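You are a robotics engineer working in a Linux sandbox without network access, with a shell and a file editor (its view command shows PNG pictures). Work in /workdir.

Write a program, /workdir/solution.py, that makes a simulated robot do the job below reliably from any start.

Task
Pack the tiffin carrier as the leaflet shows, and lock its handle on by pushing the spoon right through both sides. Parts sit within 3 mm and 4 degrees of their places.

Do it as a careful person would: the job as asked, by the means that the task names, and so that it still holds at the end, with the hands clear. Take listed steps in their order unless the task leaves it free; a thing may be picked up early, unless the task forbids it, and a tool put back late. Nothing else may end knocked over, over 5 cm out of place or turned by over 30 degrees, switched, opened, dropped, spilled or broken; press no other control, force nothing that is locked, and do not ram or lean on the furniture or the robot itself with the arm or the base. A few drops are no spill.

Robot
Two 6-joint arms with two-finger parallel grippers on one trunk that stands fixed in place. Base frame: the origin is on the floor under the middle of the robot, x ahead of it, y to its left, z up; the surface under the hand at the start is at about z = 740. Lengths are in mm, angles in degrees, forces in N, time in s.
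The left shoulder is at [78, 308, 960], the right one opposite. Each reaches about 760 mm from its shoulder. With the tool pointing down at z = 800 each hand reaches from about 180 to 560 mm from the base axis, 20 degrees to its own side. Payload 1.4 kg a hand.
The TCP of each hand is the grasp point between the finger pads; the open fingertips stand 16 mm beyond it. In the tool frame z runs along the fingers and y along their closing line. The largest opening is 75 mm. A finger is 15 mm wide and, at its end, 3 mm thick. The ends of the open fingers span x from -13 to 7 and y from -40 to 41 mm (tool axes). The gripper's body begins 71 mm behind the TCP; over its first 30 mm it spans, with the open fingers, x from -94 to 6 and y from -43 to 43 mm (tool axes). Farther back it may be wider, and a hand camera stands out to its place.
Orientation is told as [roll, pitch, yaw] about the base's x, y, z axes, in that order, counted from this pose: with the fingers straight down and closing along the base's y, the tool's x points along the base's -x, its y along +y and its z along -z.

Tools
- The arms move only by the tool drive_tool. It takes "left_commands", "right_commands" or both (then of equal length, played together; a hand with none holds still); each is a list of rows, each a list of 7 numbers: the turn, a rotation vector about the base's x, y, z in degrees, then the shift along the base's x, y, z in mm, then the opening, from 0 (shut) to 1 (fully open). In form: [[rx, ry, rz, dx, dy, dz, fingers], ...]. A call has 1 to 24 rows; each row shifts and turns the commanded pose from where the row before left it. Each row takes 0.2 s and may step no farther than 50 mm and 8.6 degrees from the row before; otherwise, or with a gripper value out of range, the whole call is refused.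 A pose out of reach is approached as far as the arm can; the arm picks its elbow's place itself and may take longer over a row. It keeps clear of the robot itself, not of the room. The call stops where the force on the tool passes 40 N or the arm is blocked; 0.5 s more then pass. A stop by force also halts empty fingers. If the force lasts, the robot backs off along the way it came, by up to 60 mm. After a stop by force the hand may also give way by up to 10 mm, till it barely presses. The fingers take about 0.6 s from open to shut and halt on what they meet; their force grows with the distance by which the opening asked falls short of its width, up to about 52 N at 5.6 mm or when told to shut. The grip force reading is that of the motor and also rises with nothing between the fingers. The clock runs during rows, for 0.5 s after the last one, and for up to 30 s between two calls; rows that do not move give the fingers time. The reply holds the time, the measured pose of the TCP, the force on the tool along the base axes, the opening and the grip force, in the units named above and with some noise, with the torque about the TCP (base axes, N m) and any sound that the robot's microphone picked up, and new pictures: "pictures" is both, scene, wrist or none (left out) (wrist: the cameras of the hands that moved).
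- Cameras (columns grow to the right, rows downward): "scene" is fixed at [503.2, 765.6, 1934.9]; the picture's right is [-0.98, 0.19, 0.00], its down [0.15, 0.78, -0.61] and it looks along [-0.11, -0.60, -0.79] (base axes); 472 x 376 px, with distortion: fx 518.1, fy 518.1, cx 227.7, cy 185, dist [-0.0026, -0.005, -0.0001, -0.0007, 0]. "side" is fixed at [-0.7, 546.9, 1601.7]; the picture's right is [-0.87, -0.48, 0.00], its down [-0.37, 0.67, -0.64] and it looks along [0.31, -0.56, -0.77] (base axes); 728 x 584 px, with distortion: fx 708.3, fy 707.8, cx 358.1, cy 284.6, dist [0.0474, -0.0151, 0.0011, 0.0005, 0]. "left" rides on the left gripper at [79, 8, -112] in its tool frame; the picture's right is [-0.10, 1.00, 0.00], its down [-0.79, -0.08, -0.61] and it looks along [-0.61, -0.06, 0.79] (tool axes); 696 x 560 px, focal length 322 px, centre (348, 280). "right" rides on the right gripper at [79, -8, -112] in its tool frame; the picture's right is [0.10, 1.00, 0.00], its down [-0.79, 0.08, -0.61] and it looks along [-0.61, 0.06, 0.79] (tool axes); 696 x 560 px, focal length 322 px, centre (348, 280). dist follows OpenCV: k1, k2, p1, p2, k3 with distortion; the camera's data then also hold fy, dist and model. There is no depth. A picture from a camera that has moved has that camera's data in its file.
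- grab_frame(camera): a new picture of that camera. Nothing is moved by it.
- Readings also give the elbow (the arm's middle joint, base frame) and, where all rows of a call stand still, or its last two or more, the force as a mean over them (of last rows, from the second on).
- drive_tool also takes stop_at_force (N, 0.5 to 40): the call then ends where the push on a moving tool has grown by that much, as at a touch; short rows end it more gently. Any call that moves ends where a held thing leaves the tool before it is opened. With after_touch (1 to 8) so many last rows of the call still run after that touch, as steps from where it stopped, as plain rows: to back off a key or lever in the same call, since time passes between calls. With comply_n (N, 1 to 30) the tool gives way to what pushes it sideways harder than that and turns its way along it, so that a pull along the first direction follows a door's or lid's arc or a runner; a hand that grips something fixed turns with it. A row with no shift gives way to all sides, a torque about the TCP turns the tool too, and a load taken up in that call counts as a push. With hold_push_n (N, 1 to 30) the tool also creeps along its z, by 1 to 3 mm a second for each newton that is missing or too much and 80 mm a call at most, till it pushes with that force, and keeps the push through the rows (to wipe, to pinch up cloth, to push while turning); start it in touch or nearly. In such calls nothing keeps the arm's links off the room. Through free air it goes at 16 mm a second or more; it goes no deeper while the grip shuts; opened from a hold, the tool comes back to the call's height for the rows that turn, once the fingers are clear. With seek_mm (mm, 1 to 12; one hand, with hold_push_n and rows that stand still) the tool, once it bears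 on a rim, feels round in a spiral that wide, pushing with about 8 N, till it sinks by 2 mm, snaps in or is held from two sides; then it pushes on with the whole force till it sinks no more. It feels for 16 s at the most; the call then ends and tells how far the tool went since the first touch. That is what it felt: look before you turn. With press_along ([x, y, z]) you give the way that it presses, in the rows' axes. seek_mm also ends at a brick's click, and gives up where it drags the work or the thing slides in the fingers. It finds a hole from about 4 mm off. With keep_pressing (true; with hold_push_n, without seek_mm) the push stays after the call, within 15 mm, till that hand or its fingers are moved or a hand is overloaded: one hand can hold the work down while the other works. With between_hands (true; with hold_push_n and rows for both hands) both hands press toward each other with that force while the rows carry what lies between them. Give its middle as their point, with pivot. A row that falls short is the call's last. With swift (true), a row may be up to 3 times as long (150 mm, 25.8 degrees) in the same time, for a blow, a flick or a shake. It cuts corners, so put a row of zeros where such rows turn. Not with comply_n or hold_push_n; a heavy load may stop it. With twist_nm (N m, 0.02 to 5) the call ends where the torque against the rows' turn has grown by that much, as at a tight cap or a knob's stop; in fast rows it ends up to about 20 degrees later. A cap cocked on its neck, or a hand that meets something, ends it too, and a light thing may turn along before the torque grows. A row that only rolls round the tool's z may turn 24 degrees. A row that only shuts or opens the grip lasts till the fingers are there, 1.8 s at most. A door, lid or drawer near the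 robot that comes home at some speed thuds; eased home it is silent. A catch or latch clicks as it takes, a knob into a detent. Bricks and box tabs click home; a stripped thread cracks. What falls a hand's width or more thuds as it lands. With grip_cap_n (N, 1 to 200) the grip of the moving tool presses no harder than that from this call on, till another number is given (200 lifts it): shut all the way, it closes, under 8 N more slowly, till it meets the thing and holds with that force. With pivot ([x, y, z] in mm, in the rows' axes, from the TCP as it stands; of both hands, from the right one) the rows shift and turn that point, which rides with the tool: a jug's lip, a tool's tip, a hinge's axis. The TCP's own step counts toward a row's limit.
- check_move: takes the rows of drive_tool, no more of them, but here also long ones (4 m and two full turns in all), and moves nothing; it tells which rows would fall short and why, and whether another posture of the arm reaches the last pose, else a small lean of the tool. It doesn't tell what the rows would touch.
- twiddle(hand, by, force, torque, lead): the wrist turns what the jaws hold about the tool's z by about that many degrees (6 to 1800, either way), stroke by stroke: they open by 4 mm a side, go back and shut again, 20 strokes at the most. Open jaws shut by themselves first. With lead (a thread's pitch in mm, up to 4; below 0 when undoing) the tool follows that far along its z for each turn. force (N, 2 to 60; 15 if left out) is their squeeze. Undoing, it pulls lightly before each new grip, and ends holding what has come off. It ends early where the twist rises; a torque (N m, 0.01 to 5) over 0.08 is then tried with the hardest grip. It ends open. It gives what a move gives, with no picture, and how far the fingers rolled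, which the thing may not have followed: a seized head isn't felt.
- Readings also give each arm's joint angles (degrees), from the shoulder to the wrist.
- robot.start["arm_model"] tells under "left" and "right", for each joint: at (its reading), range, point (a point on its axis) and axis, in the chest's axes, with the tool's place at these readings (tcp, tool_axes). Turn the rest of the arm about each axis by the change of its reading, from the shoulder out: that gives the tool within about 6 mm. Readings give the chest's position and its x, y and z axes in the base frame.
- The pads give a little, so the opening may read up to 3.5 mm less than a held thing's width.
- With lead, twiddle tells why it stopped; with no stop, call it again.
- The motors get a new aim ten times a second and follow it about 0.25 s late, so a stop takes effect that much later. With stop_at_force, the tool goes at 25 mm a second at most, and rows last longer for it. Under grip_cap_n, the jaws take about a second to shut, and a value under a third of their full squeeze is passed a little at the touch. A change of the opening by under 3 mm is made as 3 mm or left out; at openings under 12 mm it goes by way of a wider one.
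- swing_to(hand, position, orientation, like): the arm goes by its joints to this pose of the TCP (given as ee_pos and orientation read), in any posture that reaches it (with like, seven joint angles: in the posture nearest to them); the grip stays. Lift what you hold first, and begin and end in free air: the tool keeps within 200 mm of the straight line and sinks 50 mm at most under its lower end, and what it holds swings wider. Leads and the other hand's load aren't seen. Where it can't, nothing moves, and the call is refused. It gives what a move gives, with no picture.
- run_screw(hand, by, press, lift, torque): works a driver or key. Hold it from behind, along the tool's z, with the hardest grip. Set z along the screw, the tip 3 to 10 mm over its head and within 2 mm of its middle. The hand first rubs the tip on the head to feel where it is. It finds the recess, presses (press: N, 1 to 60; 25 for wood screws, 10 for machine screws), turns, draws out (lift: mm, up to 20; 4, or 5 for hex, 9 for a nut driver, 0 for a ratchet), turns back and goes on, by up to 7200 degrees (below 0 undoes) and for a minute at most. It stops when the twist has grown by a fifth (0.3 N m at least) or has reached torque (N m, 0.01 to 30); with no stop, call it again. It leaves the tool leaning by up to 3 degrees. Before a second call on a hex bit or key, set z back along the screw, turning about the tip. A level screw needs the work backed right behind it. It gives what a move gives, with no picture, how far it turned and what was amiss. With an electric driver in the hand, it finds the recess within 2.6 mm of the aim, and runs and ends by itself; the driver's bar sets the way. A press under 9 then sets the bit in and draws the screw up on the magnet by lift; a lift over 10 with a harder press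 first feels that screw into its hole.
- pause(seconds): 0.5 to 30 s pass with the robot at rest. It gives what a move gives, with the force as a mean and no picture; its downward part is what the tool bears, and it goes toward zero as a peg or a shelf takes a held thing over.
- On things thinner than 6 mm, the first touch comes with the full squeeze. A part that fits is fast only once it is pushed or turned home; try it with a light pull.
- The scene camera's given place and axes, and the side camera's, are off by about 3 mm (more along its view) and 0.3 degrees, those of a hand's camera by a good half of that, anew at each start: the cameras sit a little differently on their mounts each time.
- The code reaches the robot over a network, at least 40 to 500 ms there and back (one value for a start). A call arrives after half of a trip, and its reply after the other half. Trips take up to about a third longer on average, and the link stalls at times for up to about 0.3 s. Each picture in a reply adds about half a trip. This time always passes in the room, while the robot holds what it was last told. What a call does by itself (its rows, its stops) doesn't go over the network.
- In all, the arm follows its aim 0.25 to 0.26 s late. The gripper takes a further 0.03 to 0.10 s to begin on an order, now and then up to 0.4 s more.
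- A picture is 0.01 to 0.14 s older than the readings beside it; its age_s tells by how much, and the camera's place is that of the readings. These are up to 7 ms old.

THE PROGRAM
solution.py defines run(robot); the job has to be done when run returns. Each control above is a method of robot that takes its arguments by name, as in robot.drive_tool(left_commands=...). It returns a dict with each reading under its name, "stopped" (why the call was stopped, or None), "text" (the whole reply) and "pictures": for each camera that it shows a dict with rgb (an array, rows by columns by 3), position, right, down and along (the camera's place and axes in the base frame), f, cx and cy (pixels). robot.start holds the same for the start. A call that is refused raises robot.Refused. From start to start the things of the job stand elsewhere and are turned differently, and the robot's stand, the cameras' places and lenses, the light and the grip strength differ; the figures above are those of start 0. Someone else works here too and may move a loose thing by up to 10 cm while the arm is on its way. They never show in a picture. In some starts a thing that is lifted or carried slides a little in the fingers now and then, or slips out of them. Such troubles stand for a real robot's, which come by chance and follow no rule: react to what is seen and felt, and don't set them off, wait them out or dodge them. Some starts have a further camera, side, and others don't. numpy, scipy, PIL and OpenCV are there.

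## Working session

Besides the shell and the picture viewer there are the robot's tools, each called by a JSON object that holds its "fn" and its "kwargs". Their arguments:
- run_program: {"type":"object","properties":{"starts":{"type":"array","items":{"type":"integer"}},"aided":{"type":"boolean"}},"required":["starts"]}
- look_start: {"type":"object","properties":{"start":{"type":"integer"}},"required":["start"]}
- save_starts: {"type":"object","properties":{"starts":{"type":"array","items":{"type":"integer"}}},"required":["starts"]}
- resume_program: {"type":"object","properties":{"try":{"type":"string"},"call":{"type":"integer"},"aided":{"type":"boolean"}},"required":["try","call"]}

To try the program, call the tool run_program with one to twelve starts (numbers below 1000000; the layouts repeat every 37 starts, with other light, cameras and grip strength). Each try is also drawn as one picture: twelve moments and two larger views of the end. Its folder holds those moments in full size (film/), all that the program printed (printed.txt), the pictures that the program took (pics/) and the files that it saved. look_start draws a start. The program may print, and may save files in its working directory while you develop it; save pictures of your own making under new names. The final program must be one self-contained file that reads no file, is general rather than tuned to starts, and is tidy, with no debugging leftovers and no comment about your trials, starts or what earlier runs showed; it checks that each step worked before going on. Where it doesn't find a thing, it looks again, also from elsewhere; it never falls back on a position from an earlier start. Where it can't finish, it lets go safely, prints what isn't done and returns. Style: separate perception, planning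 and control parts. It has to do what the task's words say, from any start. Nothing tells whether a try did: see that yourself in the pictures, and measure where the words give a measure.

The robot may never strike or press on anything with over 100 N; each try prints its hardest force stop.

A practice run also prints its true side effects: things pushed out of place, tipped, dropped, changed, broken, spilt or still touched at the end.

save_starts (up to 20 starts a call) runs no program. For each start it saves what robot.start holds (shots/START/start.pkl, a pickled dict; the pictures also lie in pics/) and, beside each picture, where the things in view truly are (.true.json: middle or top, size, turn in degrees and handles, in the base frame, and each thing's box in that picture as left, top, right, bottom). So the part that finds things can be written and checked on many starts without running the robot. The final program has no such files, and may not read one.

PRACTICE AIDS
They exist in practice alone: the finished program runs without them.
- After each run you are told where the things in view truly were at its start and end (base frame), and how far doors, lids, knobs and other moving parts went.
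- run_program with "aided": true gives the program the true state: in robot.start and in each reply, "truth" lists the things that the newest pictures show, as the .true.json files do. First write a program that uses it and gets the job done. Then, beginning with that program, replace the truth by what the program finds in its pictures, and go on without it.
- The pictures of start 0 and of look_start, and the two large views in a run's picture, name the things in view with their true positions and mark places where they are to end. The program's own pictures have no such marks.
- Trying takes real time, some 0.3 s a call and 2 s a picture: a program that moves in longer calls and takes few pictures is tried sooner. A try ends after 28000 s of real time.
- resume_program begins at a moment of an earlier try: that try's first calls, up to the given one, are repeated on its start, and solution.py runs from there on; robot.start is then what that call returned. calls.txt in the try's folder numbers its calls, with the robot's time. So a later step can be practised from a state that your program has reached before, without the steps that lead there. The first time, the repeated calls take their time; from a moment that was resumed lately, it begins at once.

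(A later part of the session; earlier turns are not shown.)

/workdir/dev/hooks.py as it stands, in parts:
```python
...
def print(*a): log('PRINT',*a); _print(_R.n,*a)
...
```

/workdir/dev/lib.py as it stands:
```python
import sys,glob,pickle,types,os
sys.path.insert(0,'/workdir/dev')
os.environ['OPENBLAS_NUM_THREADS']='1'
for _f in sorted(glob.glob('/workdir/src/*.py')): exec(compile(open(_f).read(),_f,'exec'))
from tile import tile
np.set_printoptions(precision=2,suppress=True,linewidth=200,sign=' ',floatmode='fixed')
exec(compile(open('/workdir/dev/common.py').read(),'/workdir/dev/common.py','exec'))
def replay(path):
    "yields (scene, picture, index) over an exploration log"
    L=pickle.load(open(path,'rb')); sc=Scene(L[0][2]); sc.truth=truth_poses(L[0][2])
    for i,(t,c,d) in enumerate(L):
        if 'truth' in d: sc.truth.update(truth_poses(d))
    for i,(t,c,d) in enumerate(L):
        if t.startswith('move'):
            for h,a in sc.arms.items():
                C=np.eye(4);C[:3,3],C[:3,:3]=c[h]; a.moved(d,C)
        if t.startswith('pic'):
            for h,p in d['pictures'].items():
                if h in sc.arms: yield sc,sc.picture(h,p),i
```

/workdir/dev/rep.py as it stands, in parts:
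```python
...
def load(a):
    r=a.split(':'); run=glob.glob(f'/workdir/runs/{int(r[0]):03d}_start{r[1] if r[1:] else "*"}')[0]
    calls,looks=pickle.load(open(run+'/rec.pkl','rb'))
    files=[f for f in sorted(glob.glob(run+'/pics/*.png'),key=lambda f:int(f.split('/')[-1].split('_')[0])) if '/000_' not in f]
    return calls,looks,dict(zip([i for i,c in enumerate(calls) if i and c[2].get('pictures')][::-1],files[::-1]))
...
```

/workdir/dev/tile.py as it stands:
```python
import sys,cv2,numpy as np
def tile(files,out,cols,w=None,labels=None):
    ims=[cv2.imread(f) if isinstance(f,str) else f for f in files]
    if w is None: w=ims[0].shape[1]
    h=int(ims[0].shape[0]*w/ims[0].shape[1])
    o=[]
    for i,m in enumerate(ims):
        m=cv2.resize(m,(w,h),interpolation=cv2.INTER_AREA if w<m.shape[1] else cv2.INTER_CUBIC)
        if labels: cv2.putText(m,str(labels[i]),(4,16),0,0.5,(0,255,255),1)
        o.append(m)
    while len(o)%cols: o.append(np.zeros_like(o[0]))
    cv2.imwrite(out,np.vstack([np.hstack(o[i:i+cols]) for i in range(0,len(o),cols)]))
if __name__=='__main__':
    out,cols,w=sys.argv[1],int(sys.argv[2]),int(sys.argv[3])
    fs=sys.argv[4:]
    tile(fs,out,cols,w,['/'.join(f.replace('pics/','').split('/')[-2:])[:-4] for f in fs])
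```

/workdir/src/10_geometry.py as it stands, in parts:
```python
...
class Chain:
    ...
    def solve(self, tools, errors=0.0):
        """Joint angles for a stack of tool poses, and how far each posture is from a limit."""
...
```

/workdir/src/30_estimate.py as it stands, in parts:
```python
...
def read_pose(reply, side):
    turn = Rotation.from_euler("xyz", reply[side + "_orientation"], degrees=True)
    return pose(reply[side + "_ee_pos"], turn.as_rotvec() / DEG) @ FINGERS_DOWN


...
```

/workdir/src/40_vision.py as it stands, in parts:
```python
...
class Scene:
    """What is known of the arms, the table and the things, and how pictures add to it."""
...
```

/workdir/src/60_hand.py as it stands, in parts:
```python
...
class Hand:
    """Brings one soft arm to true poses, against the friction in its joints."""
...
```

```bash
cd /workdir && cat dev/build.py dev/hooks.py dev/mock.py dev/x2.py dev/ed.py dev/lg
```

```text
import sys,glob,base64,zlib
# build.py            -> final program;  build.py dev [extra.py] [state.pkl] -> with hooks
s=''.join(open(f).read() for f in sorted(glob.glob('/workdir/src/*.py'))).rstrip()+'\n'
if len(sys.argv)>1:
    for f in ['common.py']+sys.argv[2:]+['hooks.py']:
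        s+='\n'+(f"STATE={base64.b64encode(zlib.compress(open(f,'rb').read()))!r}" if f.endswith('.pkl') else open('/workdir/dev/'+f).read())
open('/workdir/solution.py','w').write(s); compile(s,'solution.py','exec')
import shutil,time; shutil.copytree('/workdir/src',f'/tmp/bak/{int(time.time())}',dirs_exist_ok=True)

# ---- development only ----
import pickle, time, traceback, os
_LOG=open('log.txt','w',buffering=1)
np.set_printoptions(precision=1,suppress=True,linewidth=250,sign=' ',floatmode='fixed')
_print=print
def log(*a): _print(f'{_R.n:3d}',*a,file=_LOG)
def six(E): return np.r_[E[:3,3],turn_of(E)]
class _Rec:
    def __init__(s,r):
        s.r=r; s.start=r.start; s.Refused=r.Refused; s.n=0; s.truth={}; s.raw={}; s.last=dict(r.start); s.calls=[('start',{},r.start)]; s.note(r.start); s.looks=[]
    def note(s,d):
        s.truth.update(truth_poses(d)); s.raw.update({NAMES.get(t['name'],t['name']):t for t in d.get('truth',[])}); s.last.update(d)
    def __getattr__(s,k):
        def f(**kw):
            d=getattr(s.r,k)(**kw); s.n+=1; s.note(d); s.calls.append((k,kw,{a:({c:{x:y for x,y in p.items() if x!='rgb'} for c,p in b.items()} if a=='pictures' else b) for a,b in d.items()}))
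            t=d['text'].split('time:')[0].strip()
            if k!='grab_frame' and (t or d['stopped']): log('TEXT',t[:300],d['stopped'])
            for a in d:
                if 'sound' in a or 'hear' in a: log('SOUND',d[a])
            return d
        return f
_observe=Scene.observe
def _obs(self,pic,*a,**k):
    m=_observe(self,pic,*a,**k)
    log('look',pic.arm.side[0],*[f'{k[:4]}{"?"*self.things[k].missing} {v*100:.0f}' for k,v in m.items() if v is not None])
    _R.looks.append(dict(n=_R.n,side=pic.arm.side,cam=pic.camera.place,tool=pic.arm.place,opening=pic.arm.opening,merits=m,things={n:t.place for n,t in self.things.items() if t.found},raw=dict(_R.raw)))
    return m
Scene.observe=_obs
def _wrap(name):
    f=getattr(Hand,name)
    def g(self,goal,*a,**k):
        t0=time.process_time(); f(self,goal,*a,**k); T=self.arm.place
        log(name,self.side[0],goal[:3,3].round(),'err',T[:3,3]-goal[:3,3],turn_of(T@inverse(goal)),'F',_R.last[self.side+'_contact_force'],*([f'cpu {time.process_time()-t0:.1f}'] if time.process_time()-t0>1 else []))
    setattr(Hand,name,g)
for _n in ('slide','travel','ease'): _wrap(_n)
_sf=Hand.set_fingers
def _f(self,o,**k): _sf(self,o,**k); log('fingers',self.side[0],o,'->',self.arm.opening,_R.last[self.side+'_grasp_force'])
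Hand.set_fingers=_f
def tr(n): t=_R.raw.get(n); return t and (n,t['centre'],t['yaw'],t['tilt'],t['foot_top_z'])
_plan=plan_carry
def plan_carry(sc,t,tg):
    t0=time.process_time(); p=_plan(sc,t,tg); z=p.grip[:3,2]
    log('PLAN',t.name,p.side,f'{p.cost:.0f}','direct' if p.target is tg else f'via {np.round(p.target.offset[:2])}','yaw',p.yaw,'tilt',round(np.arccos(-z[2])/DEG),'way',np.array(p.way[0]),f'cpu {time.process_time()-t0:.1f}'); return p
def rel(sc,t):
    "estimated and true pose of a thing's middle in the frame's axes"
    a,f,fr=_R.raw.get(t.name),_R.raw.get('frame'),sc.things['frame'].place
    c=apply(inverse(fr)@t.place,(0,0,a['size'][2]/2 if a else 0)); s=f'{t.name[:6]} est {c} tilt {tilt_of(t.place):.1f}'
    if not(a and f): return s
    y=yaw_of(fr)+(f['yaw']-yaw_of(fr)+90)%180-90
    return s+f" true {apply(yawed(-y),np.array(a['centre'])-f['centre']+[0,0,106])} tilt {a['tilt']} z {np.array(a['foot_top_z'])-740}"+(f" yaw {(yaw_of(t.place)-yaw_of(fr)+90)%180-90:.1f}/{(a['yaw']-f['yaw']+90)%180-90}" if t.shape.symmetry else '')+f" fr {f['centre'][:2]} {f['yaw']}"+(f" FRAME TILT {f['tilt']}" if f['tilt'] else '')
_look=Hand.look
def _lk(self,*w,**k):
    try: return _look(self,*w,**k)
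    finally:
        for t in w[:1]: log('   ',rel(self.scene,t))
Hand.look=_lk
_ps=plan_stand
def plan_stand(sc):
    t0=time.process_time(); m=_ps(sc); f=sc.things['frame'].place
    log('STAND',f[:2,3].round(),round(yaw_of(f)),stand_costs(sc,f[None]),m and (m[0].name,np.round(m[1].offset[:2]),round(m[1].yaws[0])),f'cpu {time.process_time()-t0:.1f}'); return m
def print(*a): log('PRINT',*a); _print(_R.n,*a)
_pack=Job.pack
def _pk(self,t):
    _pack(self,t); log('DONE',t.name,'t',_R.last['time'])
    for h in self.hands.values(): h.robot=None
    dump(self,f'state{_R.n}.pkl')
    for h in self.hands.values(): h.robot=_R
Job.pack=_pk
_poses=Route.poses
def _rt(self):
    try: return _poses(self)
    except Trouble: log('NOROUTE',self.space.arm.side,self.ends.ravel(),'room',self.room,'gaps',self.end_gaps); raise
Route.poses=_rt
_search=Scene.search
def _se(self,pics,t,*a,**k):
    e=_search(self,pics,t,*a,**k)
    if _R.n>14: log('search',t.name,len(pics),f'{e:.2f}',t.place[:3,3].round(),round(yaw_of(t.place)),tr(t.name) if _R.n>15 else '')
    return e
Scene.search=_se
_EV=[]; _DEPTH=[0]
def _tok(a):
    if isinstance(a,Thing): return ('@t',a.name)
    if isinstance(a,Arm): return ('@a',a.side)
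    if isinstance(a,Picture): return ('@p',getattr(a,'n',0))
    if isinstance(a,list): return [_tok(x) for x in a]
    return a
def _event(cls,name):
    f=getattr(cls,name)
    def g(self,*a,**k):
        if not _DEPTH[0] and _R.n:
            _EV.append((_R.n,_tok(self) if cls is not Scene else None,name,[self.command,self.load,self.load_at] if name=='read' else [a[0]] if name=='picture' else _tok(list(a)),k))
        _DEPTH[0]+=1
        try: r=f(self,*a,**k)
        finally: _DEPTH[0]-=1
        if name=='picture': r.n=_R.n
        return r
    setattr(cls,name,g)
for _c,_ns in ((Scene,'picture calibrate observe search keep measure_table gripped settled track follow fit'),(Arm,'read'),(Body,'attach doubt turn restart')):
    for _n in _ns.split(): _event(_c,_n)
_run=run
def run(robot):
    global _R
    _R=_Rec(robot); t0=time.time()
    try: _run(_R)
    except BaseException: log(traceback.format_exc()); _print(traceback.format_exc().strip().split('\n')[-1][:200])
    finally:
        log('END sim',_R.last['time'],'real',round(time.time()-t0),'cpu',round(time.process_time()))
        pickle.dump((_R.calls,_R.looks),open('rec.pkl','wb')); pickle.dump((_EV,globals().get('STATE')),open('ev.pkl','wb'))
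"mock.py [layouts]: runs the built solution.py against ideal joints, with sight replaced by the layout's true places"
import sys,os,pickle,time,io,contextlib
os.environ['OPENBLAS_NUM_THREADS']='1'
sys.path.insert(0,'/workdir/dev')
from multiprocessing import Pool
def one(s):
    import plan0
    os.makedirs(f'/tmp/mock/{s}',exist_ok=True); os.chdir(f'/tmp/mock/{s}')
    g={'__name__':'sol'}; exec(compile(open('/workdir/solution.py').read(),'/workdir/solution.py','exec'),g); G=type('G',(),g); np=g['np']
    ref=plan0.setup(s); st=pickle.load(open(f'/workdir/shots/{s}/start.pkl','rb')); Scene=g['Scene']; box={}
    class R:
        start=st; Refused=type('Refused',(Exception,),{}); T={h:g['read_pose'](st,h) for h in ('left','right')}; t=0; pics=0
        def drive_tool(r,**kw):
            d=dict(stopped=None,text='time: 0')
            for h in r.T:
                rows=kw.get(h+'_commands')
                if not rows: continue
                assert len(rows)<=24
                for x in rows:
                    assert np.linalg.norm(x[:3])<8.6 and np.linalg.norm(x[3:6])<50 and 0<=x[6]<=1
                    T=g['pose'](turn=x[:3])@r.T[h]; T[:3,3]=r.T[h][:3,3]+x[3:6]; r.T[h]=T
                r.t+=.5+.2*len(rows); T=box.pop('to',r.T[h]) if len(rows)<=24 and np.allclose(r.T[h],box.get('cmd',0),atol=.3) else r.T[h]
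                d.update({h+'_ee_pos':T[:3,3],h+'_orientation':g['Rotation'].from_matrix((T@g['FINGERS_DOWN'])[:3,:3]).as_euler('xyz',degrees=True),h+'_gripper_width':x[6]*75 or box.get('w',0),h+'_contact_force':[0,0,0],h+'_grasp_force':0,'time':round(r.t)})
            return d
        def grab_frame(r,camera): r.pics+=1; return dict(text='',stopped=None,pictures={camera:st['pictures'][camera]})
    def search(sc,pics,t,*a,**k):
        if t.name not in box: t.restart(ref.things[t.name].place,np.zeros(6)); box[t.name]=1
        t.found=True; t.missing=False; return 1
    Scene.search=search; Scene.calibrate=Scene.keep=lambda *a:None; Scene.follow=Scene.track=lambda *a:1.0
    Scene.measure_table=lambda sc,p:setattr(sc,'table',ref.table)
    Scene.picture=lambda sc,side,data:g['Picture'](sc.arms[side],data,[])
    ra=g['Arm'].readings_at
    def readings_at(a,tools): q=ra(a,tools); box['to']=a.chain.forward(q[-1])[0]; return q
    g['Arm'].readings_at=readings_at
    dr=g['Hand'].drive
    def drive(h,c,**k): box['cmd']=h.arm.chain.forward(c[-1])[0]; box.setdefault('to',h.arm.chain.forward(h.arm.joints)[0]); return dr(h,c,**k)
    g['Hand'].drive=drive
    pk=g['pick']
    def pick(h,t,p): box['w']=g['HOLDS'][t.name].width; return pk(h,t,p)
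    g['pick']=pick
    pc=g['plan_carry']
    def plan_carry(*a):
        try: return pc(*a)
        except g['Trouble'] as e: raise RuntimeError(str(e))
    g['plan_carry']=plan_carry
    r=R(); o=io.StringIO(); t0=time.time()
    with contextlib.redirect_stdout(o): g['run'](r)
    L=open('log.txt').read().split('\n'); pl=[l.split() for l in L if ' PLAN ' in l]
    pl=[(w[2][:2],w[w.index('left' if 'left' in w else 'right'):]) for w in pl]
    return f"{s} cpu{time.time()-t0:.0f} sim{r.t:.0f} p{r.pics} "+' '.join(f"{n}:{w[0][0]}{w[1]}{'>'*(w[2]=='via')}" for n,w in pl[::2])+' '+o.getvalue().strip().replace('\n','|').replace('Trying again:','Tr').replace('there is no clear way for the hand','noway')[-80:]
if __name__=='__main__':
    for r in Pool(2,maxtasksperchild=1).imap(one,[int(a) for a in sys.argv[1:]] or range(37)): print(r,flush=True)
ATTEMPTS=3
def leaf(job,u,v):
    sc=job.scene; X=apply(job.things['leaflet'].place,(u,-96+134*v,4.5+260*v)); best=None
    for side in job.hands:
        W=Workspace(sc,side,list(sc.arms.values()))
        for d,az,el in itertools.product((200,230,260),(-25,0,25),(25,35,45)):
            eye=X+d*np.array([-np.cos(el*DEG)*np.cos(az*DEG),-np.cos(el*DEG)*np.sin(az*DEG),np.sin(el*DEG)])
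            G=grasp((0,0,0),az,90-el-16); G[:3,3]=eye-G[:3,:3]@[79,0,-112]
            c=W.cost(G[None],75)[0]+d/5+abs(az)/10+el/5
            if best is None or c<best[0]: best=c,side,G
    h=job.hand(best[1]); h.opening=75; h.travel(best[2]); h.look(); log('LEAF',best[0])
_sv=Job.survey
def _s2(job):
    _sv(job)
    with contextlib.suppress(Trouble): leaf(job,-155,.42)
Job.survey=_s2
import glob
class F:
    "checked edits of a source file"
    def __init__(s,k): s.p=(glob.glob(f'/workdir/src/{k}*') or glob.glob(f'/workdir/dev/{k}.py'))[0]; s.s=open(s.p).read()
    def r(s,a,b,n=1):
        assert s.s.count(a)==n,(s.p,s.s.count(a),a[:80]); s.s=s.s.replace(a,b); open(s.p,'w').write(s.s); return s
    def cut(s,a,b,new):
        assert s.s.count(a)==1,(s.p,s.s.count(a),a); i=s.s.index(a); j=s.s.index(b,i+1) if b else len(s.s); s.s=s.s[:i]+new+s.s[j:]; open(s.p,'w').write(s.s); return s
#!/bin/bash
# lg RUN:start from to [grep]
r=$(printf %03d ${1%%:*}); awk -v a=${2:-0} -v b=${3:-9999} '$1+0>=a && $1+0<=b' /workdir/runs/${r}_start${1##*:}/log.txt | grep -E "${4:-.}" | sed -E 's/\.0\b//g; s/\[ +/[/g; s/ +/ /g; s/,//g' | cut -c1-${W:-170}
```

```bash
cd /workdir && cat dev/common.py dev/rp.py dev/rv.py dev/view.py; ls runs; ls runs/016_start21
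```

```text
NAMES={'tiffin frame':'frame','tiffin lid':'lid','tiffin handle':'handle','locking spoon':'spoon','spoon rest':'rest','tiffin leaflet':'leaflet'}
def truth_poses(d):
    return {NAMES.get(t['name'],t['name']):pose([*t['centre'][:2],t['foot_top_z'][0]],(0,0,t['yaw'])) for t in d.get('truth',[]) if NAMES.get(t['name'],t['name']) in SHAPES}
def overlay(sc,pic,names=None,box=None,k=2,gain=False):
    "picture with the visible outline samples; box=(cx,cy,half) in raw pixels"
    im=pic.rgb[...,::-1]
    x0=y0=0
    if box is not None:
        cx,cy,h=[int(v) for v in box]; x0,y0=cx-h,cy-h
        im=cv2.getRectSubPix(np.ascontiguousarray(im),(2*h,2*h),(cx-.5,cy-.5))
    else: im=im[:420]
    if gain:
        lo,hi=np.percentile(im,[0.2,99.5]); im=(np.clip((im-lo)/(hi-lo+1),0,1)**0.8*255).astype(np.uint8)
    im=cv2.resize(im,None,fx=k,fy=k,interpolation=cv2.INTER_CUBIC)
    for n,t in sc.things.items():
        if not t.found or (names and n not in names): continue
        P=apply(t.place,t.shape.outline[:,:3]); P=P[sc.visible(pic,P,t)]
        for u in (pic.project(apply(inverse(pic.camera.place),P))-[x0,y0]+.5)*k-.5:
            cv2.circle(im,tuple(int(v) for v in u*16),int(16*(1.0 if k<3 else 1.5)),(255,0,255),-1,cv2.LINE_AA,4)
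    return np.ascontiguousarray(im[::-1,::-1])
def zoom(sc,pic,name,at=(0,0,20),mm=75,size=560,names=None):
    X=apply(sc.things[name].seen_from(pic.camera)[0],at); u=pic.project(X); h=max(8,int(mm*pic.focal/max(X[2],30)))
    return overlay(sc,pic,names,(*np.clip(u,0,[695,559]),h),size/(2*h),True)
def gauge(sc,truth,names=('rice tin','spinach tin','bean tin','empty tin','lid','frame','pickle cup','curd cup')):
    "planar pose that takes the estimate to the truth"
    names=[n for n in names if sc.things[n].found and n in truth]
    if not names: return np.eye(4)
    a=np.array([sc.things[n].place[:2,3]@[1,1j] for n in names]); b=np.array([truth[n][:2,3]@[1,1j] for n in names]); w=np.ones(len(a))
    for _ in range(8):
        ma,mb=np.average(a,weights=w),np.average(b,weights=w); r=np.exp(1j*np.angle((w*(b-mb)*np.conj(a-ma)).sum())); t=mb-r*ma; w=1/(1+abs(r*a+t-b)**2)
    return pose((t.real,t.imag,0),(0,0,np.angle(r)/DEG))
def errors(sc,truth,G):
    o={}
    for n,t in sc.things.items():
        if t.found and n in truth:
            E=inverse(truth[n])@G@t.place; sy=t.shape.symmetry
            o[n]=f'{np.linalg.norm(E[:3,3]):.1f}'+(f'/{(yaw_of(E)+sy/2)%sy-sy/2:.0f}' if sy else '')
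        else: o[n]='--'
    return o
def dump(job,path):
    import pickle
    sc=job.scene
    pickle.dump(dict(b=sc.belief.saved(),table=sc.table,th={n:(t.found,t.holder or (t.parent and 'frame')) for n,t in sc.things.items()},
      arms={s:{k:getattr(a,k) for k in ('load','load_at','joints','command','opening','mount','torques','pull')} for s,a in sc.arms.items()},
      hands={s:dict(bias=h.bias,opening=h.opening) for s,h in job.hands.items()},
      start={k:({c:{x:y for x,y in p.items() if x!='rgb'} for c,p in v.items()} if k=='pictures' else v) for k,v in _R.start.items()}),open(path,'wb'))
def restore(sc,d):
    sc.belief.restore(d['b']); sc.table=d['table']
    for n,(f,p) in d['th'].items(): sc.things[n].found=f; sc.things[n].missing=not f; sc.things[n].parent=sc.arms.get(p) or sc.things.get(p)
    for s in sc.arms: vars(sc.arms[s]).update(d['arms'][s])
def resumed(robot):
    import pickle,base64,zlib
    d=pickle.loads(zlib.decompress(base64.b64decode(STATE))); robot.start=d['start']; robot.calls[0]=('start',{},d['start']); robot.last={**d['start'],**robot.last}; job=Job(robot)
    restore(job.scene,d)
    for s in job.hands: vars(job.hands[s]).update(d['hands'][s])
    return job
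"rp.py RUN:start...: replays the recorded perception with the present source; prints the errors near the stack"
from lib import *
from multiprocessing import Pool
import base64,zlib
def events(r,stop=9999):
    r=r.split(':'); run=f"/workdir/runs/{int(r[0]):03d}_start{r[1]}"
    calls,looks=pickle.load(open(run+'/rec.pkl','rb')); EV,ST=pickle.load(open(run+'/ev.pkl','rb')); sc=Scene(calls[0][2]); pics={}; raw={l['n']:l['raw'] for l in looks}
    if ST: restore(sc,pickle.loads(zlib.decompress(base64.b64decode(ST))))
    files=[f for f in sorted(glob.glob(run+'/pics/*.png'),key=lambda f:int(f.split('/')[-1].split('_')[0])) if '/000_' not in f]
    files=dict(zip([i for i,c in enumerate(calls) if i and c[2].get('pictures')][::-1],files[::-1]))
    def un(a):
        if isinstance(a,list): return [un(x) for x in a]
        if isinstance(a,tuple) and isinstance(a[0],str): return {'@t':sc.things,'@a':sc.arms,'@p':pics}[a[0]][a[1]]
        return a
    for n,o,name,a,k in EV:
        if n>stop: return
        o=un(o) or sc; res=None
        if name=="doubt" and k and abs(a[0][3]-.3)<1e-6: a=[a[0]*.4]
        if name=='read': o.command,o.load,o.load_at=a; o.read(calls[n][2])
        elif name=='picture':
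            pics[n]=sc.picture(a[0],{**calls[n][2]['pictures'][a[0]],'rgb':cv2.imread(files[n])[...,::-1].copy()}); pics.pop(sorted(pics)[0]) if len(pics)>9 else 0
        else: res=getattr(o,name)(*un(a),**k)
        yield n,name,un(a),res,sc,raw.get(n)
def err(sc,raw,t):
    a,f,fr=raw.get(t.name),raw.get('frame'),sc.things['frame'].place
    y=yaw_of(fr)+(f['yaw']-yaw_of(fr)+90)%180-90; tr=apply(yawed(-y),np.array(a['centre'])-f['centre']+[0,0,106])
    return apply(inverse(fr)@t.place,(0,0,a['size'][2]/2))-tr,tr
def one(r):
    E=collections.defaultdict(list)
    for n,name,a,res,sc,raw in events(r):
        if name!='observe': continue
        ts=[t for t in sc.things.values() if t.holder] or [sc.things[k] for k in packing_targets(sc.things) if sc.things[k].parent][-1:]
        for t in ts:
            if t.name!='frame' and res[t.name]:
                e,tr=err(sc,raw,t)
                if np.hypot(*tr[:2])<(200 if t.name=='spoon' else 40) and math.dist(a[0].camera.place[:3,3],t.place[:3,3])<260: E[t.name[:4]+('^' if t.holder else '_')].append([*e,res[t.name]])
    A={k:np.mean(v,0) for k,v in E.items()}
    return f"{r} rms {np.sqrt(np.mean([v[:3]**2 for v in A.values()],0))} "+' '.join(f"{k}{v[0]:.1f},{v[1]:.1f},{v[2]:.1f}/{v[3]*100:.0f}" for k,v in A.items() if not os.environ.get('Q'))
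if __name__=='__main__':
    for o in Pool(2).imap(one,sys.argv[1:]): print(o,flush=True)
"rv.py cols w RUN:start,call[,thing,mm[,x,y,z]] ...: overlays from a replay with the present source"
from rp import *
def job(a):
    r,W=a; out={}
    for n,name,a,res,sc,raw in events(r,max(int(w[1]) for w in W)):
        for w in W:
            if name=='observe' and int(w[1])==n:
                out[tuple(w)]=zoom(sc,a[0],[k for k in SHAPES if k.startswith(w[2])][0],[float(v) for v in w[4:]] or (0,0,25),float(w[3]),int(sys.argv[2])) if w[2:] else overlay(sc,a[0])
    return out
W=[a.split(',') for a in sys.argv[3:]]; O={}
for o in Pool(2).map(job,[(r,[w for w in W if w[0]==r]) for r in {w[0] for w in W}]): O.update(o)
tile([O[tuple(w)] for w in W],'/workdir/v/a.png',int(sys.argv[1]),int(sys.argv[2]),[','.join(w[:2]) for w in W])
from lib import *
# view.py RUN[:start] cols w  call[,thing,mm[,x,y,z]] ...  overlays of recorded looks
r=sys.argv[1].split(":"); run=glob.glob(f"/workdir/runs/{int(r[0]):03d}_start{r[1] if r[1:] else chr(42)}")[0]
calls,looks=pickle.load(open(run+'/rec.pkl','rb')); sc=Scene(calls[0][2]); ims=[];lab=[]
files=[f for f in sorted(glob.glob(run+'/pics/*.png'),key=lambda f:int(f.split('/')[-1].split('_')[0])) if '/000_' not in f]
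files=dict(zip([i for i,c in enumerate(calls) if i and c[2].get('pictures')][::-1],files[::-1]))
for a in sys.argv[4:]:
    a=a.split(','); L=min(looks,key=lambda l:abs(l['n']-int(a[0])))
    arm=sc.arms[L['side']]; arm.opening=L['opening']
    pic=Picture(arm,{**calls[L['n']][2]['pictures'][L['side']],'rgb':cv2.imread(files[L['n']])[...,::-1].copy()},[])
    pic.camera=next(sc.viewpoints); pic.camera.restart(L['cam'],np.zeros(6))
    for n,t in sc.things.items():
        t.found=n in L['things']
        if t.found: t.restart(L['things'][n],np.zeros(6))
    if len(a)>1: ims.append(zoom(sc,pic,[n for n in SHAPES if n.startswith(a[1])][0],[float(v) for v in a[3:]] or (0,0,20),float(a[2])))
    else: ims.append(overlay(sc,pic))
    lab.append(f"{L['n']} {L['side']}")
tile(ims,'/workdir/v/a.png',int(sys.argv[2]),int(sys.argv[3]),lab)
002_start1
004_start0
005_start4
006_start18
006_start29
006_start4
007_start22
008_start19
008_start5
009_start19
009_start5
010_start11
010_start13
010_start17
010_start20
010_start24
010_start25
010_start3
010_start31
010_start33
010_start34
010_start36
010_start8
011_start4
012_start21
012_start30
012_start4
013_start21
013_start30
013_start4
014_start21
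014_start30
014_start4
015_start1
015_start17
016_start21
016_start5
calls.txt
ev.pkl
film
film.png
log.txt
pics
printed.txt
rec.pkl
solution.py
state104.pkl
state136.pkl
state164.pkl
state76.pkl
```

```bash
cd /workdir && W=200 dev/lg 16:21 20 135 | head -130
```

```text
 20 look r empt 77 bean 86 fram 45 hand 54 spoo 84 leaf 59
 20 frame est [0 0 106] tilt 0 true [0 0 106] tilt 0 z [0 212] yaw 0/0 fr [438 -68] -85
 21 slide r [433 -123 962] err [-1 1.7 2] [0.1 -0.3 0.2] F [0.3 0.5 2.2]
 22 look r empt 73 bean 84 fram 53 hand 55 spoo 84 leaf 61
 22 frame est [0 0 106] tilt 0 true [0 0 106] tilt 0 z [0 212] yaw 0/0 fr [438 -68] -85
 23 slide r [436 -123 941] err [-1.2 1.5 1] [0.1 -0.3 0.1] F [-0.9 1.3 3.2]
 24 look r empt 68 bean 86 fram 54 hand 49 spoo 85 leaf 63
 24 frame est [0 -0 106] tilt 0.1 true [0 0 106] tilt 0 z [0 212] yaw 0/0 fr [438 -68] -85
 28 ease r [436 -123 941] err [1 -0.9 1.1] [-0 -0.3 -0.3] F [0.9 0.6 -0.3]
 29 fingers r 0 -> 2.7 58
 30 slide r [437 -123 968] err [-1.1 -0.3 -0.8] [-0.2 0.4 0.1] F [-2.6 -0.7 -4.5]
 31 look r empt 70 bean 85 fram 57 hand 57 spoo 85 leaf 63
 31 frame est [0 -0 106] tilt 0.2 true [0 0 106] tilt 0 z [26 238] yaw 0/0 fr [438 -68] -85
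 31 PLAN frame right 13 direct yaw -124 tilt 20 way [0 0 25] cpu 0
 32 travel r [401 -110 967] err [-2.4 -1.5 -1.5] [-0.2 0.6 0] F [-2.6 -3.3 -3.8]
 33 look r spin 88 curd 87 bean 89 empt 75 pick 81 fram 47 spoo 82 leaf 93
 33 frame est [0 -0 106] tilt 0.6 true [0 0 106] tilt 1 z [22 236] yaw 0/0 fr [435 -71] -124 FRAME TILT 1
 36 ease r [401 -110 967] err [0.8 0.7 -0.2] [-0.1 -0.1 0.1] F [1.1 0.2 -1.7]
 37 slide r [401 -110 951] err [-1.4 -0.2 -0.7] [0.1 0.1 -0.1] F [6.6 5.3 -0.6]
 38 look r spin 88 curd 87 bean 88 empt 73 fram 46 spoo 82 leaf 94
 38 frame est [0 -0 106] tilt 0.3 true [0 0 106] tilt 1 z [7 220] yaw 0/0 fr [436 -68] -124 FRAME TILT 1
 39 ease r [401 -110 949] err [-0.4 0.1 0.2] [-0.2 -0.1 0.2] F [1 1.7 -1.6]
 41 fingers r 17 -> 16.8 0.1
 42 slide r [394 -107 988] err [0.9 -2.1 0.2] [0.2 0.1 0] F [-1.8 -3 -1.1]
 43 look r spin 82 curd 85 bean 90 empt 77 pick 90 fram 46 spoo 82 leaf 72
 43 frame est [0 -0 106] tilt 0.2 true [0 0 106] tilt 0 z [0 212] yaw 0/0 fr [433 -71] -123
 43 STAND [432 -68] -124 [11.6] None cpu 0
 43 PLAN rice tin right 31 direct yaw 155 tilt 40 way [0 -70 16] cpu 0.3
 44 travel r [284 162 832] err [3.3 2.1 1.1] [0.4 0 -0.3] F [-1.7 -3.9 0.7]
 45 look r rice 68 hand 43
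 45 rice t est [-156.6 -216.1 23.1] tilt 0 true [-161.5 -212.2 22] tilt 0 z [0 44] fr [433 -71] -123
 46 slide r [286 173 801] err [1.6 0.7 1.2] [-0 0.2 -0.3] F [-1.6 -2.8 0.8]
 47 look r rice 63 hand 55
 47 rice t est [-156.6 -216.1 23] tilt 0.1 true [-161.5 -212.2 22] tilt 0 z [0 44] fr [433 -71] -123
 48 slide r [287 181 780] err [3.5 1.5 2.5] [0.5 -0.1 -0.1] F [-2.3 -5.2 2.1]
 49 look r rice 44 hand 60
 49 rice t est [-156.6 -216.1 23] tilt 0.1 true [-162.3 -212.7 22] tilt 0 z [0 44] fr [433 -71] -123
 53 ease r [287 181 780] err [-0.3 2.8 2.6] [0.4 -0.3 0.2] F [-1.1 -1.9 0.5]
 54 fingers r 0 -> 3.6 57.6
 55 slide r [288 184 810] err [-0.7 -5.9 -8.6] [-1.3 0.6 0] F [-0.1 -0.1 -6.1]
 56 look r rice 61 hand 61
 56 rice t est [-150 -212.7 39.7] tilt 1.7 true [-154 -210.9 39] tilt 2 z [15 63] fr [433 -71] -123
 56 PLAN rice tin right 19 direct yaw 155 tilt 40 way [0 -70 16] cpu 0.1
 57 travel r [343 12 807] err [-5.2 -5.8 -7] [-1.1 1.1 -0.2] F [1.9 3.5 -4.3]
 58 look r lid 62 rice 62 bean 45 fram 58 hand 50 spoo 56
 58 rice t est [6.5 -71.1 38.8] tilt 1.5 true [4.7 -73.3 39] tilt 1 z [15 63] fr [433 -71] -123
 62 ease r [343 13 807] err [-1 1.1 -0.6] [0.2 -0.1 0.1] F [-0.6 -1.3 -2.4]
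 63 slide r [376 -10 807] err [-0.1 0 -0.2] [-0.2 0.1 0] F [-2.7 -1.2 -1.4]
 64 look r lid 52 rice 58 bean 63 fram 51 hand? 29
 64 rice t est [-1.2 -30.3 46.6] tilt 0 true [-0.9 -31.6 47] tilt 0 z [24 70] fr [433 -71] -123
 65 slide r [402 -27 807] err [-1.1 0.2 -0.3] [-0.4 -0.1 -0.2] F [-3.1 -1.9 -2.1]
 66 look r rice 67 bean 68 fram 56 hand 32
 66 rice t est [0 -0.2 46.1] tilt 0.4 true [0.3 -2.2 47] tilt 0 z [24 69] fr [433 -71] -123
 67 slide r [401 -27 800] err [-0.6 1 0] [-0.1 0 -0.3] F [-0.5 0.6 -1]
 68 look r lid 49 rice 65 bean 66 fram 54 hand? 30
 68 rice t est [-0.6 -0.3 39.3] tilt 0.2 true [-1.1 -1.9 40] tilt 0 z [17 62] fr [433 -71] -123
 72 ease r [401 -26 798] err [1.1 -0.5 0.1] [-0 0.3 -0.1] F [-1.3 -0.2 -3.3]
 74 fingers r 17 -> 16.5 0
 75 slide r [388 -36 833] err [0.7 -0.4 -0.2] [0 0 -0.1] F [2.5 0.4 -2.1]
 76 look r lid 49 rice 79 bean 55 fram 60 hand 48 spoo 41 leaf 83
 76 rice t est [1.2 -1.2 29.7] tilt 0.4 true [-0.8 -0.5 30] tilt 0 z [8 52] fr [431 -71] -123
 76 DONE rice tin t 154.9
 76 STAND [430 -68] -124 [11.6] None cpu 0
 76 PLAN spinach tin right 25 direct yaw 200 tilt 10 way [0 -70 16] cpu 0.2
 77 travel r [246 -202 839] err [0.5 1.2 0.8] [0 -0.1 -0.2] F [2.3 2.9 -0.2]
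 78 look r spin 86 lid 67 rice 71 fram 66 spoo 88
 78 spinac est [185.4 -36.5 21.7] tilt 0 true [184.3 -37.7 22] tilt 0 z [0 44] fr [431 -71] -123
 79 slide r [247 -200 806] err [0.1 -0.5 1.2] [0.3 -0.1 -0.2] F [0.2 -0.8 1.5]
 80 look r spin 81 lid 67 rice 73 fram 66 spoo 75
 80 spinac est [185.3 -36.7 21.6] tilt 0.1 true [184.3 -37.7 22] tilt 0 z [0 44] fr [431 -71] -123
 81 slide r [248 -198 784] err [2.4 -0.6 0.3] [0.2 -0.1 -0.4] F [-0.1 -0.2 2.2]
 82 look r spin 75 lid 77 rice 75 fram 65
 82 spinac est [185.3 -36.7 21.6] tilt 0 true [184.3 -37.7 22] tilt 0 z [0 44] fr [431 -71] -123
 83 ease r [248 -198 784] err [-0.6 -0.2 -0.3] [0.1 0.2 -0.1] F [0.1 0.4 -0.5]
 84 fingers r 0 -> 3.6 58
 85 slide r [247 -198 810] err [0.4 -0.8 1.8] [-0.1 -0.3 0.2] F [0.2 -0.4 -3]
 86 look r spin 86 rice 79 fram 68 spoo 79
 86 spinac est [183.4 -38 48.6] tilt 0.5 true [182.6 -38.8 49] tilt 0 z [27 72] fr [431 -71] -123
 86 PLAN spinach tin right 20 direct yaw 200 tilt 10 way [0 -70 16] cpu 0.1
 87 travel r [321 -23 847] err [2 -0.5 3.2] [0.5 -0.1 -0.2] F [-3.5 -2.7 -2.2]
 88 look r spin 86 lid 38 rice 91 bean 88 fram 60 hand 37
 88 spinac est [-0.8 -68.7 88.1] tilt 0.6 true [-1.7 -69 89] tilt 0 z [67 111] fr [431 -71] -123
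 90 ease r [322 -22 847] err [0.1 -0.1 -1] [0 0 -0.1] F [0 -0.4 -3.5]
 91 slide r [356 -44 847] err [-1.2 2.6 1.1] [0.1 -0.1 0.2] F [-4 -2.9 -2.1]
 92 look r spin 91 lid 74 bean 95 fram 65 hand 50
 92 spinac est [-3.3 -31.6 85.9] tilt 0.3 true [-3.2 -31.9 87] tilt 0 z [65 109] fr [431 -71] -123
 93 slide r [381 -61 847] err [-0.5 1.2 -0.5] [-0.1 0.3 0.1] F [-2.4 -1.3 -2.5]
 94 look r spin 80 rice 65 lid 74 fram 71 spoo 85
 94 spinac est [-1.9 -0.5 84.7] tilt 0.3 true [-1.7 -1.1 86] tilt 0 z [63 108] fr [431 -71] -123
 95 slide r [381 -61 840] err [-0.4 1.1 1.1] [-0.1 0 0.2] F [0.4 0.2 -0.6]
 96 look r spin 80 rice 65 lid 74 fram 73 spoo 86
 96 spinac est [-1.8 -0.6 78.4] tilt 0.3 true [-1.7 -1.1 79] tilt 0 z [57 101] fr [431 -71] -123
100 ease r [381 -61 838] err [-1.8 -1.7 -2.1] [-0.4 0.5 -0] F [-3.3 -2.3 -2.7]
102 fingers r 17 -> 16.8 0.1
103 slide r [379 -65 876] err [-0.4 -0.3 -0.2] [-0 0.1 -0.3] F [0.2 1 -2.4]
104 look r spin 73 lid 74 fram 69 spoo 89 leaf 76
104 spinac est [-0.1 -0.6 68.2] tilt 0.1 true [0.5 -0.8 69] tilt 0 z [47 91] fr [431 -70] -123
104 DONE spinach tin t 204.2
104 PLAN bean tin right 29 direct yaw 150 tilt 40 way [0 -70 16] cpu 0.2
105 travel r [463 112 832] err [2.2 -1.8 3.5] [0.2 -0.5 -0.1] F [-2.5 -2.7 0.6]
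106 look r bean 79 hand 45 leaf 63
106 bean t est [-181.9 -14.5 21.9] tilt 0.1 true [-181.8 -12 22] tilt 0 z [0 44] fr [431 -70] -123
107 slide r [473 117 801] err [-0.3 -0 2] [0.5 -0.2 -0.1] F [-3.1 -4 0.5]
108 look r bean 67 hand 49
108 bean t est [-181.9 -14.5 21.9] tilt 0.1 true [-181.8 -12 22] tilt 0 z [0 44] fr [431 -70] -123
109 slide r [479 121 780] err [0.3 2.2 3.6] [0.6 -0.4 0.1] F [-4 -3.6 0.7]
110 look r bean 49 hand 53
110 bean t est [-181.9 -14.5 21.9] tilt 0.1 true [-181.8 -12 22] tilt 0 z [0 44] fr [431 -70] -123
114 ease r [479 121 780] err [-1.2 -0.4 -1.9] [-0.1 0.5 0.1] F [-1.5 -2.1 -0.3]
115 fingers r 0 -> 3.9 58.1
116 slide r [478 121 805] err [4.1 -1.4 2.7] [0.6 -0.8 -0.3] F [-0.5 -0.5 -4.3]
117 look r bean 60 hand 47
117 bean t est [-179.1 -14 49.3] tilt 1.6 true [-178 -14.2 50] tilt 2 z [26 74] fr [431 -70] -123
117 PLAN bean tin right 15 direct yaw 150 tilt 40 way [0 -70 16] cpu 0.1
118 travel r [343 10 882] err [2 0.1 1.2] [0.3 -0.8 -0.1] F [2.8 4.3 -2.9]
119 look r bean 54 spin 67 fram 58 hand 35
119 bean t est [-1.7 -68.2 125.4] tilt 1 true [-1.1 -69.9 126] tilt 1 z [103 149] fr [431 -70] -123
122 ease r [343 11 882] err [0.3 -1.1 -1.1] [-0.3 -0.1 -0.1] F [0.9 1.2 -1.4]
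123 slide r [376 -12 882] err [0.7 1.1 1.8] [0.4 0.1 -0.4] F [-3.5 -3.2 -2.2]
124 look r bean 57 spin 58 fram 56 hand 45
124 bean t est [-1.6 -30.4 125.4] tilt 0.5 true [-0.4 -32.4 127] tilt 1 z [104 149] fr [431 -70] -123
125 slide r [401 -28 882] err [-0.4 0.6 0.6] [0.3 -0 -0.3] F [-2.9 -2 -2.3]
126 look r bean 59 spin 47 fram 60 hand 46 spoo 73
126 bean t est [0.1 -1.4 124.3] tilt 0.3 true [0.8 -3.1 125] tilt 1 z [102 148] fr [431 -70] -123
127 slide r [401 -29 875] err [-0.7 1.5 -2.1] [0.3 0.2 0.2] F [0.7 1.2 -1.2]
128 look r bean 58 spin 41 fram 59 hand 47 spoo 74
128 bean t est [-1.7 -1.5 115.2] tilt 0.3 true [-0 -3.6 116] tilt 1 z [93 139] fr [431 -70] -123
132 ease r [401 -29 873] err [0 -1.5 -0.9] [-0 0.3 -0.1] F [1 1.6 -1.4]
134 fingers r 17 -> 16.8 0.1
135 slide r [389 -37 908] err [-1.6 -3.1 -3.3] [-0.4 0.7 -0.3] F [1.4 -0.9 -2]
```

View /workdir/runs/016_start21/film.png

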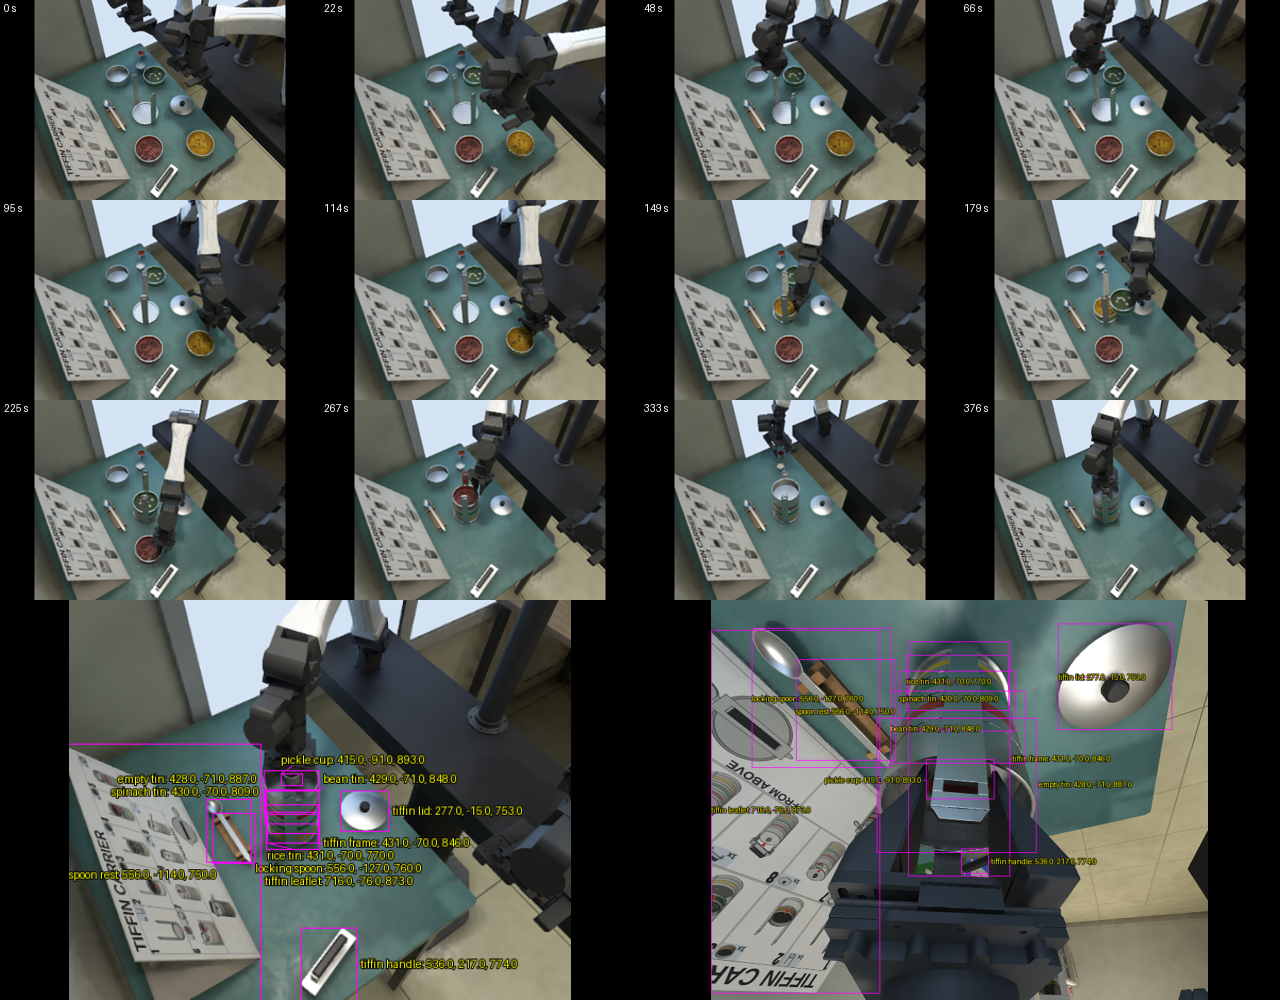

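```bash
cd /workdir && W=200 dev/lg 16:21 163 235 | head -60; cat runs/016_start21/printed.txt | tail -40 | cut -c1-260
```

```text
163 slide r [379 -55 954] err [-3.1 0.7 -2.4] [-0.4 0.5 -0] F [-0.3 0.7 -1.4]
164 look r empt 67 lid 33 fram 64 hand 55 spoo 90
164 empty est [1.5 -2.2 146.6] tilt 0.7 true [2.5 -2 147] tilt 0 z [125 169] fr [431 -70] -123
164 DONE empty tin t 318.6
164 PLAN pickle cup right 41 direct yaw 180 tilt 12 way [0 0 50] cpu 0.1
165 travel r [264 -372 825] err [0.1 1 -0.7] [-0.3 0.1 0] F [0.2 0.1 1.5]
166 look r curd 85 pick 84
166 pickle est [350.2 31.7 12.7] tilt 0 true [349 29.9 13] tilt 0 z [0 26] fr [431 -70] -123
167 slide r [264 -376 792] err [0.1 1.4 -1.4] [0.2 0.5 0.1] F [1 1.9 2.1]
168 look r curd 79 pick 77
168 pickle est [350.4 31.7 12.7] tilt 0.1 true [349 29.9 13] tilt 0 z [0 26] fr [431 -70] -123
169 slide r [264 -378 770] err [0.6 0 -0.9] [-0.3 0.3 0.1] F [0.3 1.2 1.8]
170 look r curd 71 pick 77
170 pickle est [350.4 31.7 12.7] tilt 0.1 true [349 29.9 13] tilt 0 z [0 26] fr [431 -70] -123
172 ease r [263 -378 770] err [-0.5 0.4 -0.7] [-0 0.5 0.1] F [1.4 -0.1 -1.2]
173 fingers r 0 -> 41.1 57.5
174 slide r [262 -378 796] err [0.9 0 -0.2] [-0 0 0.2] F [0 0.9 -2.1]
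175 look r pick 85 curd 82
175 pickle est [351.8 31.6 38.3] tilt 1.1 true [349.6 29.1 39] tilt 0 z [26 52] fr [431 -70] -123
175 PLAN pickle cup right 33 direct yaw 180 tilt 11 way [0 0 50] cpu 0
177 travel r [413 -96 950] err [-2.5 -0.8 -0.8] [-0.1 -0 0] F [3.2 3.1 -1.2]
178 look r pick 65 empt 69 bean 56 lid 42 fram 56 hand 50 spoo 82 leaf 93
178 pickle est [25.6 -3.3 192.3] tilt 0.4 true [28.3 -3.1 194] tilt 1 z [180 207] fr [431 -70] -123
180 ease r [413 -96 949] err [1 -1.7 0.5] [0.4 -0.1 -0.1] F [-2.6 -0.6 -1.8]
181 slide r [413 -96 908] err [-0.1 -1.1 -0.1] [-0.3 -0 -0.3] F [0.6 -0.4 0.6]
182 look r empt 53 bean 61 lid 73 fram 61 hand 38 spoo 83 leaf 96
182 pickle est [24.8 -0.7 151.1] tilt 0.3 true [27.5 -0.1 153] tilt 1 z [139 166] fr [431 -70] -123
182 PRINT Trying again: the pickle cup is not where it was.
182 PLAN pickle cup right 25 direct yaw 180 tilt 11 way [0 0 50] cpu 0
183 travel r [413 -96 949] err [-0.8 -1.7 -2.4] [-0.5 0.2 -0.1] F [-0.2 -0.6 -2.5]
184 look r pick 67 empt 70 bean 61 lid 42 fram 60 hand 49 spoo 84 leaf 94
184 pickle est [25.6 -1.8 190.2] tilt 0.8 true [28 -0.9 191] tilt 1 z [178 205] fr [431 -70] -123
186 ease r [413 -96 949] err [0.3 -1.3 -1.1] [-0 0.2 -0.1] F [1.3 1 1]
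187 slide r [413 -96 908] err [0.3 -1 1.8] [0.1 -0.1 -0] F [2.4 1.9 2.2]
188 look r empt 40 bean 62 lid 73 fram 60 hand 44 spoo 83 leaf 94
188 pickle est [23.8 -1.5 153] tilt 0.2 true [25.8 -1.1 154] tilt 0 z [141 167] fr [431 -70] -123
188 PRINT Trying again: the pickle cup is not where it was.
188 PLAN pickle cup right 26 direct yaw 180 tilt 12 way [0 0 50] cpu 0
189 travel r [413 -96 949] err [-0.6 1.7 -0] [0 -0 -0.1] F [-0.2 0.8 -3.2]
190 look r pick 60 empt 72 bean 57 lid 49 fram 61 hand 52 spoo 84 leaf 89
190 pickle est [22.7 -2.7 192.5] tilt 0.1 true [24.1 -2.2 193] tilt 0 z [180 207] fr [431 -70] -123
191 ease r [413 -96 949] err [0.5 -0.5 1.7] [0.1 -0.2 -0] F [5.2 2.5 2.1]
192 slide r [413 -96 908] err [0.2 -0.7 0.6] [-0 -0.1 0] F [-2.5 -2.5 0.1]
193 look r empt 56 bean 62 lid 73 fram 60 hand 41 spoo 83 leaf 93
193 pickle est [24.1 -1.8 152.1] tilt 0.1 true [26.3 -2 153] tilt 0 z [140 166] fr [431 -70] -123
193 PRINT Trying again: the pickle cup is not where it was.
193 Traceback (most recent call last):
193 END sim 375.3 real 328 cpu 23
182 Trying again: the pickle cup is not where it was.
188 Trying again: the pickle cup is not where it was.
193 Trying again: the pickle cup is not where it was.
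<run_path>.Trouble: the pickle cup would not go into its place
```

```bash
cd /workdir/dev && cat lib.py && ls ../runs/*/ev.pkl && cat > mass.py <<'E'
from rp import *
def one(r):
    q=r.split(':'); run=f"/workdir/runs/{int(q[0]):03d}_start{q[1]}"
    calls,_=pickle.load(open(run+'/rec.pkl','rb')); EV,_=pickle.load(open(run+'/ev.pkl','rb')); sc=Scene(calls[0][2]); held=None; rows=[]
    for n,o,name,a,k in EV:
        if name=='gripped': held=a[0][1]
        if name=='read' and o[1]=='right' and len(calls[n][1].get('right_commands',[]))==11:
            R=np.array(calls[n][1]['right_commands'])
            if np.linalg.norm(R[3,3:6]+R[4,3:6])>.5*np.linalg.norm(R[3,3:6]): continue
            arm=sc.arms['right']; j=arm.chain.solve(read_pose(calls[n][2],'right')[None])[0][0]; w=arm.chain.weight_torques
            rows.append((held if a[1] else None,j-a[0],Hand.COMPLIANCE*(w(j,1,a[2])-w(j))))
    names=list(dict.fromkeys(h for h,_,_ in rows if h))
    A=np.vstack([np.c_[np.eye(6),np.outer(d,[h==m for m in names])] for h,e,d in rows]); b=np.hstack([e for h,e,d in rows])
    x=np.linalg.lstsq(A,b,rcond=None)[0]
    np.set_printoptions(precision=2)
    return f"{r} n{len(rows)} bias {x[:6]} "+' '.join(f'{m[:4]} {v:.2f}' for m,v in zip(names,x[6:]))+f" res {(A@x-b).reshape(-1,6).std(0)}"
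for r in sys.argv[1:]: print(one(r))
E
python3 mass.py $(ls ../runs/*/ev.pkl | sed -E 's/.*runs\/0*([0-9]+)_start([0-9]+).*/\1:\2/')
```

```text
import sys,glob,pickle,types,os
sys.path.insert(0,'/workdir/dev')
os.environ['OPENBLAS_NUM_THREADS']='1'
for _f in sorted(glob.glob('/workdir/src/*.py')): exec(compile(open(_f).read(),_f,'exec'))
from tile import tile
np.set_printoptions(precision=2,suppress=True,linewidth=200,sign=' ',floatmode='fixed')
exec(compile(open('/workdir/dev/common.py').read(),'/workdir/dev/common.py','exec'))
def replay(path):
    "yields (scene, picture, index) over an exploration log"
    L=pickle.load(open(path,'rb')); sc=Scene(L[0][2]); sc.truth=truth_poses(L[0][2])
    for i,(t,c,d) in enumerate(L):
        if 'truth' in d: sc.truth.update(truth_poses(d))
    for i,(t,c,d) in enumerate(L):
        if t.startswith('move'):
            for h,a in sc.arms.items():
                C=np.eye(4);C[:3,3],C[:3,:3]=c[h]; a.moved(d,C)
        if t.startswith('pic'):
            for h,p in d['pictures'].items():
                if h in sc.arms: yield sc,sc.picture(h,p),i
../runs/015_start1/ev.pkl
../runs/015_start17/ev.pkl
../runs/016_start21/ev.pkl
../runs/016_start5/ev.pkl
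15:1 n71 bias [ 0.09  0.22  0.23 -0.16  0.10  0.03] spoo 0.02 fram 0.26 res [ 0.12  0.17  0.23  0.24  0.14  0.15]
15:17 n34 bias [-0.02  0.45 -0.21  0.23  0.06 -0.15] spoo 0.02 fram 0.27 res [ 0.07  0.17  0.31  0.24  0.11  0.12]
16:21 n57 bias [ 0.00  0.15  0.36 -0.54 -0.06 -0.10] fram 0.22 rice 0.27 spin 0.26 bean 0.19 empt 0.08 pick 0.06 res [ 0.12  0.21  0.24  0.32  0.15  0.14]
16:5 n45 bias [-0.07 -0.00  0.40 -0.43 -0.23 -0.25] rice 0.27 spin 0.18 empt 0.06 pick 0.07 res [ 0.15  0.21  0.32  0.44  0.18  0.18]
```

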